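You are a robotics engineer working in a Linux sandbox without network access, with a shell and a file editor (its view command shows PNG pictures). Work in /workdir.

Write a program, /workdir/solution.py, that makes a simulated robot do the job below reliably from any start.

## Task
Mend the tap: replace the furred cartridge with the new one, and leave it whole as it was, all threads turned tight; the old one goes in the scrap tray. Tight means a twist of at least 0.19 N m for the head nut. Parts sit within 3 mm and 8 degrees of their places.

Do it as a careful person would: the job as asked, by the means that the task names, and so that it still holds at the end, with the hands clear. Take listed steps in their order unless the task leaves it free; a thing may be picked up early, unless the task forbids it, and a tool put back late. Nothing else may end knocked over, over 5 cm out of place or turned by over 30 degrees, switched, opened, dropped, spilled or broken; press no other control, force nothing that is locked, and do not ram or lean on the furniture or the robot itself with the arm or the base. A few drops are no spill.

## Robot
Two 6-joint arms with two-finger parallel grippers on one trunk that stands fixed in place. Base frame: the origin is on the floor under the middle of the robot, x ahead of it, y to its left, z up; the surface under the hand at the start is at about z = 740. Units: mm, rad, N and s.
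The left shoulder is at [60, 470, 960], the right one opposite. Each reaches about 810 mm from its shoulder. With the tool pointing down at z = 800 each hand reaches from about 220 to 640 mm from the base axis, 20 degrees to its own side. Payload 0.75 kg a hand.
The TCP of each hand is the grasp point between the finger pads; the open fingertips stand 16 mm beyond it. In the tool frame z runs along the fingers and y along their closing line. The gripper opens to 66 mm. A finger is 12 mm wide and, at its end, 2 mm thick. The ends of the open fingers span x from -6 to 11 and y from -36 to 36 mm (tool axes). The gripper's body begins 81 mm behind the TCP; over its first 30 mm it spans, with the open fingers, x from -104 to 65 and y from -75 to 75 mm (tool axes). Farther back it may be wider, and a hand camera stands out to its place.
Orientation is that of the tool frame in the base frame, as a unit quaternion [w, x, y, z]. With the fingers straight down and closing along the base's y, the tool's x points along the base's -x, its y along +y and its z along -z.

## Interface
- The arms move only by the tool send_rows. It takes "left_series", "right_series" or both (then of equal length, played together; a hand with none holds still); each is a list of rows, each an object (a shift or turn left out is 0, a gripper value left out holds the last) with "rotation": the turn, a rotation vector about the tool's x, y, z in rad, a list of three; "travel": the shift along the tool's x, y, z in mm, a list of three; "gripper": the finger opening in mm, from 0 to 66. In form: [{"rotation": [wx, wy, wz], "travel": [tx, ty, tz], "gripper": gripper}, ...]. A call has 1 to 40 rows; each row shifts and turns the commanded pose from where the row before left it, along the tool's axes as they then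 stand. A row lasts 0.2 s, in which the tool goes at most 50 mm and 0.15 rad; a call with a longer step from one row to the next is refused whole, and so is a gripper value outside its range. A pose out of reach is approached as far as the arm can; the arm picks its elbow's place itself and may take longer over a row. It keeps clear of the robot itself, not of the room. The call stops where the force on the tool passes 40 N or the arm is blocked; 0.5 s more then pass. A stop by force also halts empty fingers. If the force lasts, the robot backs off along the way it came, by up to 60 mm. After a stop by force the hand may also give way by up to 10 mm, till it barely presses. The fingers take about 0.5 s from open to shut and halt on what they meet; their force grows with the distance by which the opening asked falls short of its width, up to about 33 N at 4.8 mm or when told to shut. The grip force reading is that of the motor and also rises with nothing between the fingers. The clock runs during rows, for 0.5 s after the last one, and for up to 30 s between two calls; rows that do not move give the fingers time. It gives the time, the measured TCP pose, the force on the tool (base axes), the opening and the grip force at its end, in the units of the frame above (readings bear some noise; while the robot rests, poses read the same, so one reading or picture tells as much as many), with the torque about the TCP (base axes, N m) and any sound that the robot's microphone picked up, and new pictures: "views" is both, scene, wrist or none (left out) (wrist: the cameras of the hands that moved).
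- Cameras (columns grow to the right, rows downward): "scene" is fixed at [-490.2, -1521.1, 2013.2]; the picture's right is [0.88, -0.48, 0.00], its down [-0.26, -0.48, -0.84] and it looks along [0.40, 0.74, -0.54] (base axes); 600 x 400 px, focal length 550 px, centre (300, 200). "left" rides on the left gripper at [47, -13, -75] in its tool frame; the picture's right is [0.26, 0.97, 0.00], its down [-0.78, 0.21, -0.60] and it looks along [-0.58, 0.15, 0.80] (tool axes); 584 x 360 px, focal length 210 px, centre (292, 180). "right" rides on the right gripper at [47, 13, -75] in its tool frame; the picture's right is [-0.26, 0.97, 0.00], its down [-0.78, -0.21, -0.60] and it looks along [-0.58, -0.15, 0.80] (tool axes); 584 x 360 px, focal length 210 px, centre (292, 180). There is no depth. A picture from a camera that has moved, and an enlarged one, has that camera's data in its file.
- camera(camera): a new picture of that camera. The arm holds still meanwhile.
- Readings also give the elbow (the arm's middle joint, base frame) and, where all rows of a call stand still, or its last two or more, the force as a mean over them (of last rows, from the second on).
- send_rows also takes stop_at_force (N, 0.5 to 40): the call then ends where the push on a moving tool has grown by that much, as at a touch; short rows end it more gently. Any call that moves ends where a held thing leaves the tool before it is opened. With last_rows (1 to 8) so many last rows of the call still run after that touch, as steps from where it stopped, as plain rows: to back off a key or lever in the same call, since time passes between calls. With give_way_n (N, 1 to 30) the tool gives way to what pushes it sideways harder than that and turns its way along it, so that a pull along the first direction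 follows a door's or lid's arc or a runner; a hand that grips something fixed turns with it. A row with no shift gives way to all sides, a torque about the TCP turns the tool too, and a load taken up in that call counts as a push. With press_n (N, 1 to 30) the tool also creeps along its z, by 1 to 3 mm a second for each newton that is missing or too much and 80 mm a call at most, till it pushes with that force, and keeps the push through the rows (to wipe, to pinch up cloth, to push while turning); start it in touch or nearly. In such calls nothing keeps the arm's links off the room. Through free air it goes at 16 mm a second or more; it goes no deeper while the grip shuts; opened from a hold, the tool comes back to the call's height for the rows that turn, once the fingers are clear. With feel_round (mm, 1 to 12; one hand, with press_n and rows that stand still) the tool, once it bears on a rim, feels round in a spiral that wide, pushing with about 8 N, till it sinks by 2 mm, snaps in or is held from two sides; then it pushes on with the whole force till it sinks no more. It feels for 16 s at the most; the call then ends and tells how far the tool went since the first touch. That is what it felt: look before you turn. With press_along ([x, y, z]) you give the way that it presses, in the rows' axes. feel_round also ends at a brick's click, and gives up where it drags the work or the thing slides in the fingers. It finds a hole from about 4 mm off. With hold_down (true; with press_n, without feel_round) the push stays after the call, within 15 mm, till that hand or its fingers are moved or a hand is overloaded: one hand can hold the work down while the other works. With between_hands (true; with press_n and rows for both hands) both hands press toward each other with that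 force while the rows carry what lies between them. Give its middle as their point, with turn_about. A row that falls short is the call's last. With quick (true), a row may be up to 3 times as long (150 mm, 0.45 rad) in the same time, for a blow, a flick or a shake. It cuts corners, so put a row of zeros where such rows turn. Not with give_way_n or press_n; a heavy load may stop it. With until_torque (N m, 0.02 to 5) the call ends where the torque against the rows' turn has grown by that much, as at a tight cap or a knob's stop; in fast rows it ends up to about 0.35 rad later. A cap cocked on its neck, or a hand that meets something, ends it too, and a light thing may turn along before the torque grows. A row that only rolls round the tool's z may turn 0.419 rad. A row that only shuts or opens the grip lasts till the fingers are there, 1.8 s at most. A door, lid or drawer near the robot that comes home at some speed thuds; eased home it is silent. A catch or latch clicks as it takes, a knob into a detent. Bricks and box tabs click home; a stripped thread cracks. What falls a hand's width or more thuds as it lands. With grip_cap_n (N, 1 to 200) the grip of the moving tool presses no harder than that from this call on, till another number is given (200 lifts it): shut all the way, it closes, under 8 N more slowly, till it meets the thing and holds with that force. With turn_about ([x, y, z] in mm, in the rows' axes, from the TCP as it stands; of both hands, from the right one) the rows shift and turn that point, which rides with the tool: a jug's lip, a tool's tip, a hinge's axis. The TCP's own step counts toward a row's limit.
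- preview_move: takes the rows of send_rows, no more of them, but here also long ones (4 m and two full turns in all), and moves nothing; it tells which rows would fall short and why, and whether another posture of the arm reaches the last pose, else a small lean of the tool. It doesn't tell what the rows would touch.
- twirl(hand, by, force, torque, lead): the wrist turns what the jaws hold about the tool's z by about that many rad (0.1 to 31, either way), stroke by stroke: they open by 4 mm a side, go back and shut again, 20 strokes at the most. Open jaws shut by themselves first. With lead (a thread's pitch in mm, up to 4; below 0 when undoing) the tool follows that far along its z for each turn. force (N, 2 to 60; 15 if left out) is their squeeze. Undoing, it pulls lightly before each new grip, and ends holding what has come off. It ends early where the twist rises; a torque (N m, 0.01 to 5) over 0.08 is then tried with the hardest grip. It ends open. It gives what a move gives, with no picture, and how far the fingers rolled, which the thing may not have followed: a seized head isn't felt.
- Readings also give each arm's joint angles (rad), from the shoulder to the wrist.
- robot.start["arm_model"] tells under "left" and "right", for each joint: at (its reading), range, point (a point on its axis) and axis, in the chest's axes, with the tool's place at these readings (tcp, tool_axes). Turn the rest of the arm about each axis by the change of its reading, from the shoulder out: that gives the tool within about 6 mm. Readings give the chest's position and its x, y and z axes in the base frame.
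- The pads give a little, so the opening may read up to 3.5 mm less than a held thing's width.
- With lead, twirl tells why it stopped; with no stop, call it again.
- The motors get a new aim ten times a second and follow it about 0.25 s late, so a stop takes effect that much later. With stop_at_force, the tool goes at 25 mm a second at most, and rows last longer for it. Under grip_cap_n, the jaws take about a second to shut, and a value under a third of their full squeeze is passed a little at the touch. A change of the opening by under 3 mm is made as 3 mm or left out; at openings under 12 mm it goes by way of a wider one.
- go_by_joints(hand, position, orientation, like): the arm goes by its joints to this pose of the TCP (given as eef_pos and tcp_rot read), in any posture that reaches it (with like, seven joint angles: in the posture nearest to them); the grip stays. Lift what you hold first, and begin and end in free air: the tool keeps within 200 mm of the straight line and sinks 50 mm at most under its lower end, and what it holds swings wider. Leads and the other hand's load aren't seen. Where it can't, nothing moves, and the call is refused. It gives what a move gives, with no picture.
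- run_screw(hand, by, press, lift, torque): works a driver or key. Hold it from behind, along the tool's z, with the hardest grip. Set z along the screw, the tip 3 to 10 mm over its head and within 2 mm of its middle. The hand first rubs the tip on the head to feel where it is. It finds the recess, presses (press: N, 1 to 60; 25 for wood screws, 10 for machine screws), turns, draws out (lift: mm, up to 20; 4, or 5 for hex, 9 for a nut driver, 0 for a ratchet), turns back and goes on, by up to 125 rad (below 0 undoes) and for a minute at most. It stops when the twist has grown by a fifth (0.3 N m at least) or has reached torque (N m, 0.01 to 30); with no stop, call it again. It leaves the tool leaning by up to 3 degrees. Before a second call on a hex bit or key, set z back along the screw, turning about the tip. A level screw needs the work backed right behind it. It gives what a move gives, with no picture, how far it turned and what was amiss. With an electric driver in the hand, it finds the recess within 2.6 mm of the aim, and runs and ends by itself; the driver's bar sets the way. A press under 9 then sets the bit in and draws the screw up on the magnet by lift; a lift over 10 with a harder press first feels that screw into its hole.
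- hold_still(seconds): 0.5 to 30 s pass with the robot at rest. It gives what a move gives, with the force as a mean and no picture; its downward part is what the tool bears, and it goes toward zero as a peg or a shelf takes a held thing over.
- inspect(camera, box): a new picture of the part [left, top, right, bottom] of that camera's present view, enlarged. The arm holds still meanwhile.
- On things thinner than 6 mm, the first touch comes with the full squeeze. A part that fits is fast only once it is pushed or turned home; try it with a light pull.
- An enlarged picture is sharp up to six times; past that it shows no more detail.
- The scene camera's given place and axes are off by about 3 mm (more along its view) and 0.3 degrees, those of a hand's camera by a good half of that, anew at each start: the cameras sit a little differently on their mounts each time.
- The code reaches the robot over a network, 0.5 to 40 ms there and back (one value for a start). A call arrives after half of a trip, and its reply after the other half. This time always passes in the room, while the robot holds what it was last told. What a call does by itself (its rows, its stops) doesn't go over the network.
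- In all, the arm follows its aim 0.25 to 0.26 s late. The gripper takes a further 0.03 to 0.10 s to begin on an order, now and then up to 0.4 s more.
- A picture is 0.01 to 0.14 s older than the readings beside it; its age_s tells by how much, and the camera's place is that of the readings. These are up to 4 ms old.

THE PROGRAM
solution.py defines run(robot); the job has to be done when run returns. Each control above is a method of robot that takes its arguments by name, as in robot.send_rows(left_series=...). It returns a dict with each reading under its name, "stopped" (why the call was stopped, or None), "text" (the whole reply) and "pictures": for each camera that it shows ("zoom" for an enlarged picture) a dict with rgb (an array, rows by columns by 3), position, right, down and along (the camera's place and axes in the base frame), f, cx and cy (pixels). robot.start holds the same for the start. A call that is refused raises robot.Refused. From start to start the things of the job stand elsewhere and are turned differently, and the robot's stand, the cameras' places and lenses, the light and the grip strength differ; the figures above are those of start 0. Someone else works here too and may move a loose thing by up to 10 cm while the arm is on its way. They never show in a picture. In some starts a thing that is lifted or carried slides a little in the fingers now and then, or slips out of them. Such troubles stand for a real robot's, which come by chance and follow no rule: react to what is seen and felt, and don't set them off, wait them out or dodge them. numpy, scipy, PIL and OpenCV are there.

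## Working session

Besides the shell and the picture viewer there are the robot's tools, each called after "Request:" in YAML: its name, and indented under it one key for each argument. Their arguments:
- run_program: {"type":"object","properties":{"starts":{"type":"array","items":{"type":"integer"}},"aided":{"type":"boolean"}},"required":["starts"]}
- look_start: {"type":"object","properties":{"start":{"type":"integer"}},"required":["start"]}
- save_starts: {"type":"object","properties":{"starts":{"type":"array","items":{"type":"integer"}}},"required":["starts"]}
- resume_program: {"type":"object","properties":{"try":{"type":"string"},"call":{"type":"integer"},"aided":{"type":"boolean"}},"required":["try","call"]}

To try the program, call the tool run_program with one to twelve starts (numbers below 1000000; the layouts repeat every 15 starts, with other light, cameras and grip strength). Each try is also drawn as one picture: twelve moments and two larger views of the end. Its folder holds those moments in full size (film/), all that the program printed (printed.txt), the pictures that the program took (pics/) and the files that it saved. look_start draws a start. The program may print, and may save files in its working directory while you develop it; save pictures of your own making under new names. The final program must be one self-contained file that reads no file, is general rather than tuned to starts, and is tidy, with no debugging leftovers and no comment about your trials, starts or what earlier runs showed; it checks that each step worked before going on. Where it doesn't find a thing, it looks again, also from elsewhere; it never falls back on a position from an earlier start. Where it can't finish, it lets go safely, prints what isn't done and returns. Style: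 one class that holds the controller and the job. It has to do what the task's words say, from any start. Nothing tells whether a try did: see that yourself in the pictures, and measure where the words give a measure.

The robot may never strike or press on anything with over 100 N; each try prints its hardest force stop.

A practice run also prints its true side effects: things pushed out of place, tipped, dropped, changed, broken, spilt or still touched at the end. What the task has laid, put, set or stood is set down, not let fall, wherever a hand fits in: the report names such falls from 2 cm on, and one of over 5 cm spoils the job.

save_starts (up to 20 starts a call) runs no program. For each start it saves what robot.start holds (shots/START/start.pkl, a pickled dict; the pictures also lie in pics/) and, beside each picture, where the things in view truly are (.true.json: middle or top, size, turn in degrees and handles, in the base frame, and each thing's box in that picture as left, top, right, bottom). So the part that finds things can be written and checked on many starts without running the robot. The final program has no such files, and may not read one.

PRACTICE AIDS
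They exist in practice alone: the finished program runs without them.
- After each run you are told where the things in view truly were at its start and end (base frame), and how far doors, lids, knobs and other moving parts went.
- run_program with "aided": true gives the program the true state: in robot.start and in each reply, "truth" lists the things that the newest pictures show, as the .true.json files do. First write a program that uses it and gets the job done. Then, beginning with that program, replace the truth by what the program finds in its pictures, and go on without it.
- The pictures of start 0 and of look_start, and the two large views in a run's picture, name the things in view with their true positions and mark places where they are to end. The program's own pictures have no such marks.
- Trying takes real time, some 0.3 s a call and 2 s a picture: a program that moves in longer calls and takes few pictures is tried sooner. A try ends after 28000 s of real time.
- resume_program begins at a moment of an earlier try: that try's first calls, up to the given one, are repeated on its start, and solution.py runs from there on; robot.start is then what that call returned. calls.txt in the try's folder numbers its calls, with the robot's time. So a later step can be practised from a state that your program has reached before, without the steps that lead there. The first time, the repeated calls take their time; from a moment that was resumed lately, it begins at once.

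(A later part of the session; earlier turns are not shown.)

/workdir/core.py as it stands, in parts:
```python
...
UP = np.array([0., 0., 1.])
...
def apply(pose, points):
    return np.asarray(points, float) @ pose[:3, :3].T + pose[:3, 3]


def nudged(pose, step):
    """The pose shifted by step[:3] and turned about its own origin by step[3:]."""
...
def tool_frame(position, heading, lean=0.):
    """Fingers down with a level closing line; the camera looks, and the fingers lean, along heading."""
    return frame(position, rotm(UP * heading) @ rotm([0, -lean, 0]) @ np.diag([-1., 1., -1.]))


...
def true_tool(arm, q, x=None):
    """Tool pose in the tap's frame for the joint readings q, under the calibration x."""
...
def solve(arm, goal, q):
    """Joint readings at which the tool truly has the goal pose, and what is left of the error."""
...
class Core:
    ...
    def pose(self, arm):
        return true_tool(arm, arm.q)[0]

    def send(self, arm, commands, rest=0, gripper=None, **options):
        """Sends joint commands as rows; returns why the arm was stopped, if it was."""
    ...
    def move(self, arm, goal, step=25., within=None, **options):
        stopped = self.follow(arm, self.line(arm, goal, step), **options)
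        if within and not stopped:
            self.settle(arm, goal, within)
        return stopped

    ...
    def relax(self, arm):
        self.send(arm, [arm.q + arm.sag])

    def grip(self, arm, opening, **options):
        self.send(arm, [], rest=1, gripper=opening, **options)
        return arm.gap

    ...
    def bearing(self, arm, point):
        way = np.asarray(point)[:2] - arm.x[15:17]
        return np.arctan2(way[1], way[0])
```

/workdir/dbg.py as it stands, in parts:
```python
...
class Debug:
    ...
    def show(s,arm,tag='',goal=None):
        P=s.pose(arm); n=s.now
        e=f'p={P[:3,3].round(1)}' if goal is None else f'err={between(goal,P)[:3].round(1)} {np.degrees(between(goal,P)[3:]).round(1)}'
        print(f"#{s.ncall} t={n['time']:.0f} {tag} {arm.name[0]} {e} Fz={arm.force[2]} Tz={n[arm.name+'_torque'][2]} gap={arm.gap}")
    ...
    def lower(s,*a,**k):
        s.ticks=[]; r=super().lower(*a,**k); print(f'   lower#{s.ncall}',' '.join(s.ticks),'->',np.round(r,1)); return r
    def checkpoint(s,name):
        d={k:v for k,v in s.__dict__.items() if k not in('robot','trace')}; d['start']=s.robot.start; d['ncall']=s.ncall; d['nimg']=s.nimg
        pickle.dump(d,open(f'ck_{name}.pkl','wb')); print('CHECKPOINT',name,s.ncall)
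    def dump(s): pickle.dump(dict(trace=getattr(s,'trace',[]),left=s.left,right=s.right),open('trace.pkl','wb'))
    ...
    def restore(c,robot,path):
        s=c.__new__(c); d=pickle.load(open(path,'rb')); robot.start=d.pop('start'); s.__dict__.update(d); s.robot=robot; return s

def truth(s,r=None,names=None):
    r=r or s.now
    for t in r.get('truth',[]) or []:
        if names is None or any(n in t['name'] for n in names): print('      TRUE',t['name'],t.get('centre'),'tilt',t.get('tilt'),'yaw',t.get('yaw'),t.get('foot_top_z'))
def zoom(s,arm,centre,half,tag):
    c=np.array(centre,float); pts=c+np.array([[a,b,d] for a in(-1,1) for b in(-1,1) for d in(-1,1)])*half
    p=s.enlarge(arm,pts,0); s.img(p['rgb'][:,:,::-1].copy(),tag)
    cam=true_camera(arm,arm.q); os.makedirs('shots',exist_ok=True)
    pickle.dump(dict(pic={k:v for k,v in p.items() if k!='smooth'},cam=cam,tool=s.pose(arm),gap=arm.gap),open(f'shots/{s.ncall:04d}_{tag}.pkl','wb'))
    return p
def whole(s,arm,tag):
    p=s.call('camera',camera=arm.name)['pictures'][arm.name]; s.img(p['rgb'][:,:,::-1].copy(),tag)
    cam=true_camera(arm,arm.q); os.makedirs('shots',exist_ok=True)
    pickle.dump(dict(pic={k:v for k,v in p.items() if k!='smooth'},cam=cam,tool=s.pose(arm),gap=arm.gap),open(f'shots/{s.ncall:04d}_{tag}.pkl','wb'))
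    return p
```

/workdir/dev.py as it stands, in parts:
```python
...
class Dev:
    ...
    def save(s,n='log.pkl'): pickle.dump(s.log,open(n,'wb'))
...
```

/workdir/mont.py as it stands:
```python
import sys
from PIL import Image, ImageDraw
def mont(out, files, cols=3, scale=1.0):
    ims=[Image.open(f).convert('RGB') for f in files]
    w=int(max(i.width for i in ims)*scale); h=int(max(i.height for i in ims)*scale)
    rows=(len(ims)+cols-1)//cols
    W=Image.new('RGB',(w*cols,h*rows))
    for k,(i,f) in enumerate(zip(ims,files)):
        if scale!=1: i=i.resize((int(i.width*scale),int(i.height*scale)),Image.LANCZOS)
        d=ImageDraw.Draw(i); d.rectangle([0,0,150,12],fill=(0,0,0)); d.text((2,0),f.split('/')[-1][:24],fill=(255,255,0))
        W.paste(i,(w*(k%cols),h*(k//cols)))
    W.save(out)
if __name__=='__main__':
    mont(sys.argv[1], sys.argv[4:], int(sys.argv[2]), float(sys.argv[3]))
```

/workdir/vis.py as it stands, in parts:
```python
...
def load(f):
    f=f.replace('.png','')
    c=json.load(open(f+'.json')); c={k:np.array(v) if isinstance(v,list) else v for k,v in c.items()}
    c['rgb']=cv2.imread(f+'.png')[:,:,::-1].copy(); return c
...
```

View /tmp/m.png

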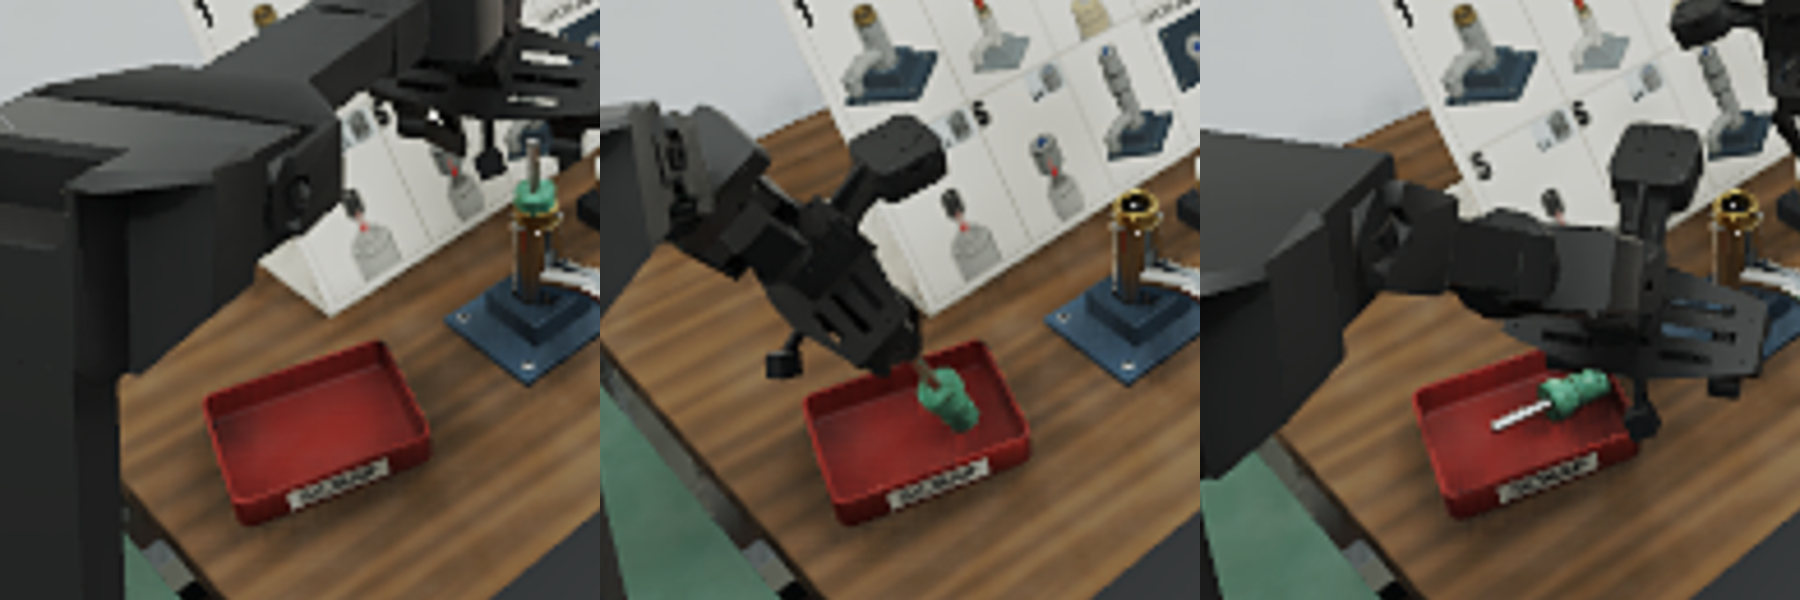

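```bash
cd /workdir && cat > solution.py <<'EOF'
import sys,os; sys.path.insert(0,'/workdir')
from dbg import *
def run(robot):
    print(robot.start['time'],robot.start['left_eef_pos'],robot.start['left_finger_gap'])
    r=robot.camera(camera='left')
    for t in r['truth']:
        if 'furred' in t['name']: print(t)
EOF
```

```text
(no output)
```

Request:
resume_program:
  try: "013_start4"
  call: 278
  aided: true

```text
start 4: the program ran to its end; ended at 349 s after 1 calls; force stops 0; side effects: tp old is still touched; picture: runs/015_start4/film.png
truly, at the start (base frame, mm): new cartridge middle [446.0, -175.0, 789.0], turned -90.0 degrees; head nut middle [396.0, -40.0, 871.0], turned -90.0 degrees; push cap middle [396.0, -40.0, 904.0], turned -90.0 degrees; scrap top [414.0, 162.0, 744.0], turned -109.0 degrees; leaflet middle [619.0, -127.0, 873.0], turned -88.0 degrees; blue connector middle [398.0, -424.0, 748.0], turned -90.0 degrees; scrap tray middle [414.0, 162.0, 755.0], turned -109.0 degrees; blue tube middle [270.0, -460.0, 743.0]; blue connector middle [398.0, -496.0, 748.0], turned -90.0 degrees
truly, at the end (base frame, mm): new cartridge middle [446.0, -175.0, 789.0], turned -90.0 degrees; thrust ring middle [445.0, -175.0, 795.0], turned -108.0 degrees; return spring middle [330.0, -246.0, 786.0], turned 56.0 degrees; head nut middle [329.0, -246.0, 761.0], turned 56.0 degrees; push cap middle [327.0, -180.0, 758.0], turned -96.0 degrees; furred cartridge middle [413.0, 161.0, 926.0], turned -126.0 degrees; scrap top [414.0, 162.0, 744.0], turned -109.0 degrees; scrap tray middle [414.0, 162.0, 755.0], turned -109.0 degrees; leaflet middle [619.0, -127.0, 873.0], turned -88.0 degrees; blue connector middle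 [398.0, -424.0, 748.0], turned -90.0 degrees; blue connector middle [398.0, -496.0, 748.0], turned -90.0 degrees; blue tube middle [270.0, -460.0, 743.0]; pink connector middle [398.0, -554.0, 748.0], turned -90.0 degrees
349.0 [413.5, 163.1, 963.8] 7.8
{'name': 'furred cartridge', 'centre': [413.0, 161.0, 926.0], 'size': [31.0, 31.0, 91.0], 'yaw': -126.0, 'tilt': 1, 'foot_top_z': [881.0, 972.0]}
```

Request:
resume_program:
  try: "013_start4"
  call: 282
  aided: true

```text
start 4: the program ran to its end; ended at 353 s after 1 calls; force stops 0; side effects: tp old is still touched; picture: runs/016_start4/film.png
truly, at the start (base frame, mm): new cartridge middle [446.0, -175.0, 789.0], turned -90.0 degrees; head nut middle [396.0, -40.0, 871.0], turned -90.0 degrees; push cap middle [396.0, -40.0, 904.0], turned -90.0 degrees; scrap top [414.0, 162.0, 744.0], turned -109.0 degrees; leaflet middle [619.0, -127.0, 873.0], turned -88.0 degrees; blue connector middle [398.0, -424.0, 748.0], turned -90.0 degrees; scrap tray middle [414.0, 162.0, 755.0], turned -109.0 degrees; blue tube middle [270.0, -460.0, 743.0]; blue connector middle [398.0, -496.0, 748.0], turned -90.0 degrees
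truly, at the end (base frame, mm): new cartridge middle [446.0, -175.0, 789.0], turned -90.0 degrees; thrust ring middle [445.0, -175.0, 795.0], turned -108.0 degrees; return spring middle [330.0, -246.0, 786.0], turned 56.0 degrees; head nut middle [329.0, -246.0, 761.0], turned 56.0 degrees; push cap middle [327.0, -180.0, 758.0], turned -96.0 degrees; furred cartridge middle [412.0, 160.0, 802.0], turned -127.0 degrees; scrap top [414.0, 162.0, 744.0], turned -109.0 degrees; scrap tray middle [414.0, 162.0, 755.0], turned -109.0 degrees; leaflet middle [619.0, -127.0, 873.0], turned -88.0 degrees; blue connector middle [398.0, -424.0, 748.0], turned -90.0 degrees; blue connector middle [398.0, -496.0, 748.0], turned -90.0 degrees; blue tube middle [270.0, -460.0, 743.0]; pink connector middle [398.0, -554.0, 748.0], turned -90.0 degrees
353.3 [413.8, 162.9, 838.4] 7.8
{'name': 'furred cartridge', 'centre': [412.0, 160.0, 802.0], 'size': [31.0, 31.0, 91.0], 'yaw': -127.0, 'tilt': 1, 'foot_top_z': [756.0, 848.0]}
```

Request:
resume_program:
  try: "013_start4"
  call: 288
  aided: true

```text
start 4: the program ran to its end; ended at 358 s after 1 calls; force stops 0; side effects: tp old is still touched; picture: runs/017_start4/film.png
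truly, at the start (base frame, mm): new cartridge middle [446.0, -175.0, 789.0], turned -90.0 degrees; head nut middle [396.0, -40.0, 871.0], turned -90.0 degrees; push cap middle [396.0, -40.0, 904.0], turned -90.0 degrees; scrap top [414.0, 162.0, 744.0], turned -109.0 degrees; leaflet middle [619.0, -127.0, 873.0], turned -88.0 degrees; blue connector middle [398.0, -424.0, 748.0], turned -90.0 degrees; scrap tray middle [414.0, 162.0, 755.0], turned -109.0 degrees; blue tube middle [270.0, -460.0, 743.0]; blue connector middle [398.0, -496.0, 748.0], turned -90.0 degrees
truly, at the end (base frame, mm): new cartridge middle [446.0, -175.0, 789.0], turned -90.0 degrees; thrust ring middle [445.0, -175.0, 795.0], turned -108.0 degrees; return spring middle [330.0, -246.0, 786.0], turned 56.0 degrees; head nut middle [329.0, -246.0, 761.0], turned 56.0 degrees; push cap middle [327.0, -180.0, 758.0], turned -96.0 degrees; furred cartridge middle [413.0, 158.0, 789.0], turned -127.0 degrees; scrap top [414.0, 162.0, 744.0], turned -109.0 degrees; scrap tray middle [414.0, 162.0, 755.0], turned -109.0 degrees; leaflet middle [619.0, -127.0, 873.0], turned -88.0 degrees; blue connector middle [398.0, -424.0, 748.0], turned -90.0 degrees; blue connector middle [398.0, -496.0, 748.0], turned -90.0 degrees; blue tube middle [270.0, -460.0, 743.0]
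358.0 [415.5, 160.9, 824.3] 7.8
{'name': 'furred cartridge', 'centre': [413.0, 158.0, 789.0], 'size': [31.0, 31.0, 91.0], 'yaw': -127.0, 'tilt': 0, 'foot_top_z': [744.0, 835.0]}
```

```bash
cd /workdir/runs && ls 016_start4/film 017_start4/film; python3 - <<'EOF'
from PIL import Image
import glob
a=[Image.open(f) for f in (sorted(glob.glob('016_start4/film/*'))[-1],'013_start4/film/05_353s.png','013_start4/film/07_372s.png')]
W=Image.new('RGB',(1500,500))
for i,im in enumerate(a): W.paste(im.crop((60,120,320,380)).resize((500,500),Image.LANCZOS),(500*i,0))
W.save('/tmp/m.png')
EOF
```

```text
016_start4/film:
00_346s.png
01_346s.png
02_346s.png
03_346s.png
04_346s.png
05_346s.png
06_353s.png
07_353s.png
08_353s.png
09_353s.png
10_353s.png
11_353s.png

017_start4/film:
00_346s.png
01_346s.png
02_346s.png
03_346s.png
04_346s.png
05_346s.png
06_358s.png
07_358s.png
08_358s.png
09_358s.png
10_358s.png
11_358s.png
```

View /tmp/m.png

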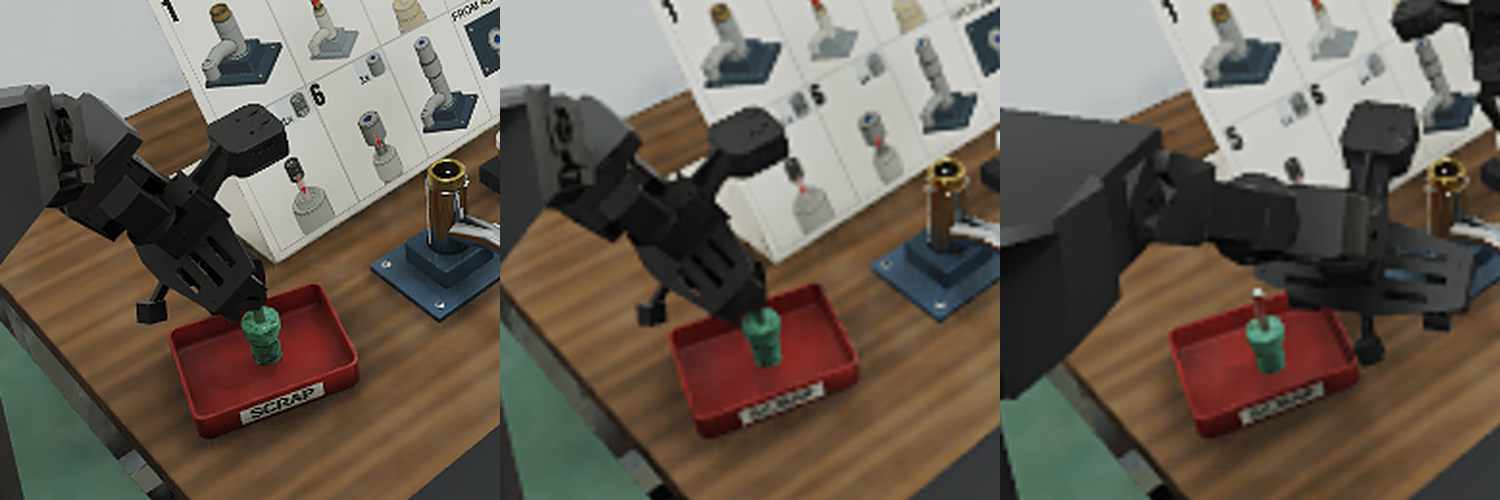

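```bash
cd /workdir && cat > solution.py <<'EOF'
import sys,os; sys.path.insert(0,'/workdir')
from dbg import *
class J(Debug,Core): pass
def at(point,heading,lean,local):
    g=tool_frame([0,0,0],heading,lean); g[:3,3]=np.array(point)-g[:3,:3]@local; return g
def run(robot):
    s=J.restore(robot,'/workdir/runs/014_start4/ck_seated.pkl')
    try:
        L,R=s.left,s.right
        b=s.bearing(R,[0,0]); PAD=[2.5,0,0]
        def sh(t,a=R,g=None): s.show(a,t,g)
        s.relax(R); s.grip(R,62); s.move(R,tool_frame([0,0,230],b-.9),12); 
        C=[-69,-140]; bc=s.bearing(R,C)
        s.move(R,tool_frame([*C,230],bc)); s.move(R,tool_frame([*C,90],bc)); zoom(s,R,[*C,20],[22,22,22],'capdown'); g=at([*C,26],bc,0,PAD); s.move(R,g,10,within=.7); s.relax(R); s.grip(R,0); sh('cap',R,g)
        s.move(R,at([*C,230],bc,0,PAD)); s.move(R,at([0,0,230],b,0,PAD)); g=at([0,0,214],b,0,PAD); s.move(R,g,10,within=.7); sh('over',R,g); zoom(s,R,apply(s.pose(R),[0,0,-5]),[22,22,22],'capheld'); whole(s,R,'w'); truth(s,names=['cap'])
        s.checkpoint('capover')
        s.lower(R,at([0,0,160],b,0,PAD),step=3); whole(s,R,'w'); truth(s,names=['cap','spring']); zoom(s,L,[0,0,160],[25,25,40],'obsz')
        for k in range(12):
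            s.send(R,[solve(R,nudged(true_tool(R,R.command)[0],-UP*1.5),R.command)[0]],rest=1); sh('push')
            if R.force[2]>28: break
        whole(s,R,'w'); truth(s,names=['cap','spring']); zoom(s,L,[0,0,160],[25,25,40],'obsz')
        s.relax(R); s.grip(R,60); s.move(R,at([0,0,230],b,0,PAD),10); whole(s,R,'w'); truth(s,names=['cap','spring']); zoom(s,L,[0,0,160],[25,25,40],'obsz')
    finally: s.dump()
EOF
```

```text
(no output)
```

Request:
resume_program:
  try: "014_start4"
  call: 448
  aided: true

```text
start 4: the program ran to its end; ended at 594 s after 55 calls; force stops 0; side effects: none; picture: runs/018_start4/film.png
truly, at the start (base frame, mm): new cartridge middle [446.0, -175.0, 789.0], turned -90.0 degrees; head nut middle [396.0, -40.0, 871.0], turned -90.0 degrees; push cap middle [396.0, -40.0, 904.0], turned -90.0 degrees; scrap top [414.0, 162.0, 744.0], turned -109.0 degrees; leaflet middle [619.0, -127.0, 873.0], turned -88.0 degrees; blue connector middle [398.0, -424.0, 748.0], turned -90.0 degrees; scrap tray middle [414.0, 162.0, 755.0], turned -109.0 degrees; blue tube middle [270.0, -460.0, 743.0]; blue connector middle [398.0, -496.0, 748.0], turned -90.0 degrees
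truly, at the end (base frame, mm): new cartridge middle [396.0, -40.0, 871.0], turned -76.0 degrees; return spring middle [396.0, -40.0, 896.0], turned 61.0 degrees; head nut middle [396.0, -40.0, 872.0], turned 55.0 degrees; push cap middle [396.0, -40.0, 904.0], turned -91.0 degrees; furred cartridge middle [413.0, 134.0, 761.0], turned -175.0 degrees; scrap top [414.0, 154.0, 744.0], turned -109.0 degrees; scrap tray middle [414.0, 154.0, 755.0], turned -109.0 degrees; leaflet middle [619.0, -127.0, 873.0], turned -88.0 degrees; blue connector middle [398.0, -424.0, 748.0], turned -90.0 degrees
#458 t=559 cap r err=[-0.5  0.1 -0.8] [-0.4  0.1  0.3] Fz=-0.1 Tz=0.01 gap=36.3
#464 t=567 over r err=[-0.   0.3  0.7] [0.2 0.3 0. ] Fz=-3.6 Tz=-0.08 gap=36.3
      TRUE push cap [396.0, -39.0, 948.0] tilt 1 yaw -91.0 [929.0, 967.0]
CHECKPOINT capover 466
   TEXT 482 ['heard: snap']
   lower#482 53(-0.3,1.3|2) 47(0.3,-0.3|3) 43(0.1,-0.9|1) 44(0.1,2.1|-4) 37(-0.9,0.0|1) 36(0.2,-0.9|0) 34(-1.7,0.1|-1) 31(0.2,0.2|1) 29(0.5,0.9|1) 24(0.3,0.1|0) 23(0.1,0.5|2) 21(-0.8,0.4|2) 15(-0.7,-0.2|2) 14(-0.1,-0.1|2) 12(-0.2,-0.4|6) 11(-0.4,-0.7|12) -> 10.6
      TRUE return spring [396.0, -40.0, 896.0] tilt 0 yaw 61.0 [885.0, 907.0]
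      TRUE push cap [396.0, -40.0, 904.0] tilt 0 yaw -91.0 [885.0, 922.0]
#485 t=580 push r p=[  1.2   1.1 170.5] Fz=12.6 Tz=-0.04 gap=36.3
#486 t=581 push r p=[  1.2   1.2 170.5] Fz=13.9 Tz=-0.01 gap=36.3
#487 t=582 push r p=[  1.2   1.2 170.4] Fz=15.0 Tz=-0.05 gap=36.3
#488 t=583 push r p=[  1.2   1.1 170.5] Fz=16.2 Tz=-0.06 gap=36.3
#489 t=584 push r p=[  1.2   1.3 170.4] Fz=16.0 Tz=-0.01 gap=36.3
#490 t=584 push r p=[  1.1   1.2 170.5] Fz=16.7 Tz=0.0 gap=36.3
#491 t=586 push r p=[  1.2   1.3 170.5] Fz=18.6 Tz=-0.02 gap=36.3
#492 t=586 push r p=[  1.1   1.1 170.4] Fz=19.8 Tz=0.0 gap=36.3
#493 t=587 push r p=[  1.2   1.2 170.5] Fz=19.9 Tz=-0.03 gap=36.3
#494 t=588 push r p=[  1.3   1.2 170.5] Fz=21.2 Tz=-0.04 gap=36.3
#495 t=589 push r p=[  1.2   1.2 170.4] Fz=22.0 Tz=0.01 gap=36.3
#496 t=590 push r p=[  1.3   1.2 170.4] Fz=21.4 Tz=0.0 gap=36.3
      TRUE return spring [396.0, -40.0, 896.0] tilt 0 yaw 61.0 [885.0, 907.0]
      TRUE push cap [396.0, -40.0, 904.0] tilt 0 yaw -91.0 [885.0, 922.0]
      TRUE return spring [396.0, -40.0, 896.0] tilt 0 yaw 61.0 [885.0, 907.0]
      TRUE push cap [396.0, -40.0, 904.0] tilt 0 yaw -91.0 [885.0, 922.0]
```

```bash
cd /workdir/runs/018_start4; cd dbg; python3 /workdir/mont.py /tmp/m.png 3 .9 *cap*.jpg *obsz.jpg
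```

```text
(no output)
```

View /tmp/m.png

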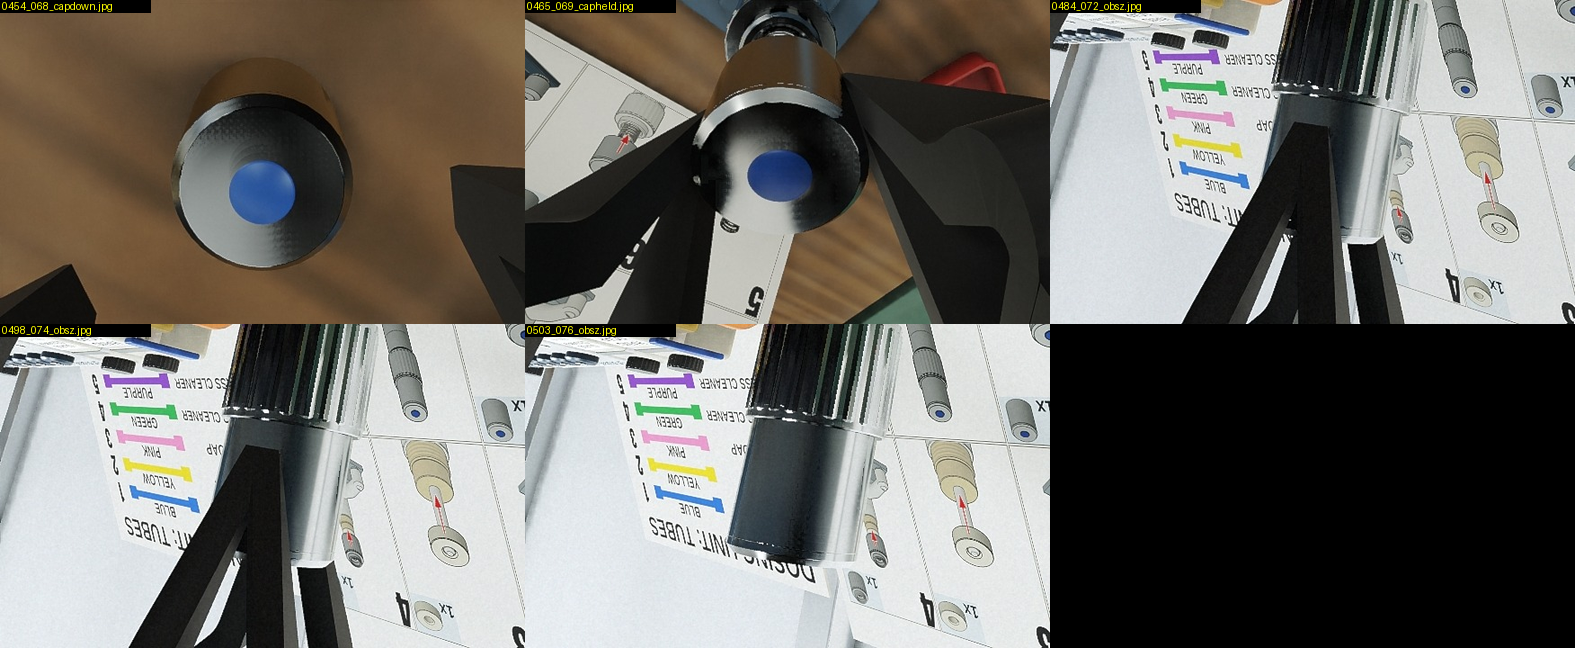

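```bash
cd /workdir && python3 - <<'EOF'
import pickle,json,glob,numpy as np
for k in range(15):
    s=pickle.load(open(f'shots/{k}/start.pkl','rb'))
    T={}
    for f in glob.glob(f'shots/{k}/**/*.true.json',recursive=True):
        d=json.load(open(f)); d=d if isinstance(d,list) else d.get('things',d)
        for t in d: T[t['name']]=t
    tap=np.array(T['push cap']['centre'][:2]); rel=lambda p:(np.array(p[:2])-tap).round().astype(int).tolist()
    print(k,tap,'L',rel(s['left_eef_pos']),round(s['left_eef_pos'][2]-740),'R',rel(s['right_eef_pos']),round(s['right_eef_pos'][2]-740),'leaf',rel(T['leaflet']['centre']),T['leaflet']['yaw'],'tray',rel(T['scrap tray']['centre']),T['scrap tray']['yaw'],'f',round(s['pictures']['left']['f']),round(s['pictures']['right']['f']))
EOF
```

```text
0 [396. -90.] L [-56, 188] 300 R [-108, -116] 396 leaf [195, 71] -88.0 tray [-3, 211] -94.0 f 210 210
1 [446. -40.] L [-112, 158] 299 R [-136, -130] 338 leaf [244, 30] -84.0 tray [-45, 174] -57.0 f 210 210
2 [396.  10.] L [-83, 155] 300 R [-59, -114] 300 leaf [228, 79] -86.0 tray [-38, 199] -87.0 f 210 210
3 [396.  10.] L [-67, 119] 300 R [-121, -97] 351 leaf [265, 33] -102.0 tray [-51, 152] -90.0 f 210 210
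4 [396. -40.] L [-126, 144] 347 R [-37, -173] 301 leaf [223, -87] -88.0 tray [18, 202] -109.0 f 210 210
5 [396. -40.] L [-118, 121] 322 R [-81, -121] 336 leaf [255, -110] -108.0 tray [-19, 201] -114.0 f 210 210
6 [446. -40.] L [-106, 137] 299 R [-132, -123] 355 leaf [259, -12] -89.0 tray [35, 207] -98.0 f 210 210Traceback (most recent call last):
  File "<stdin>", line 9, in <module>
KeyError: 'leaflet'
```

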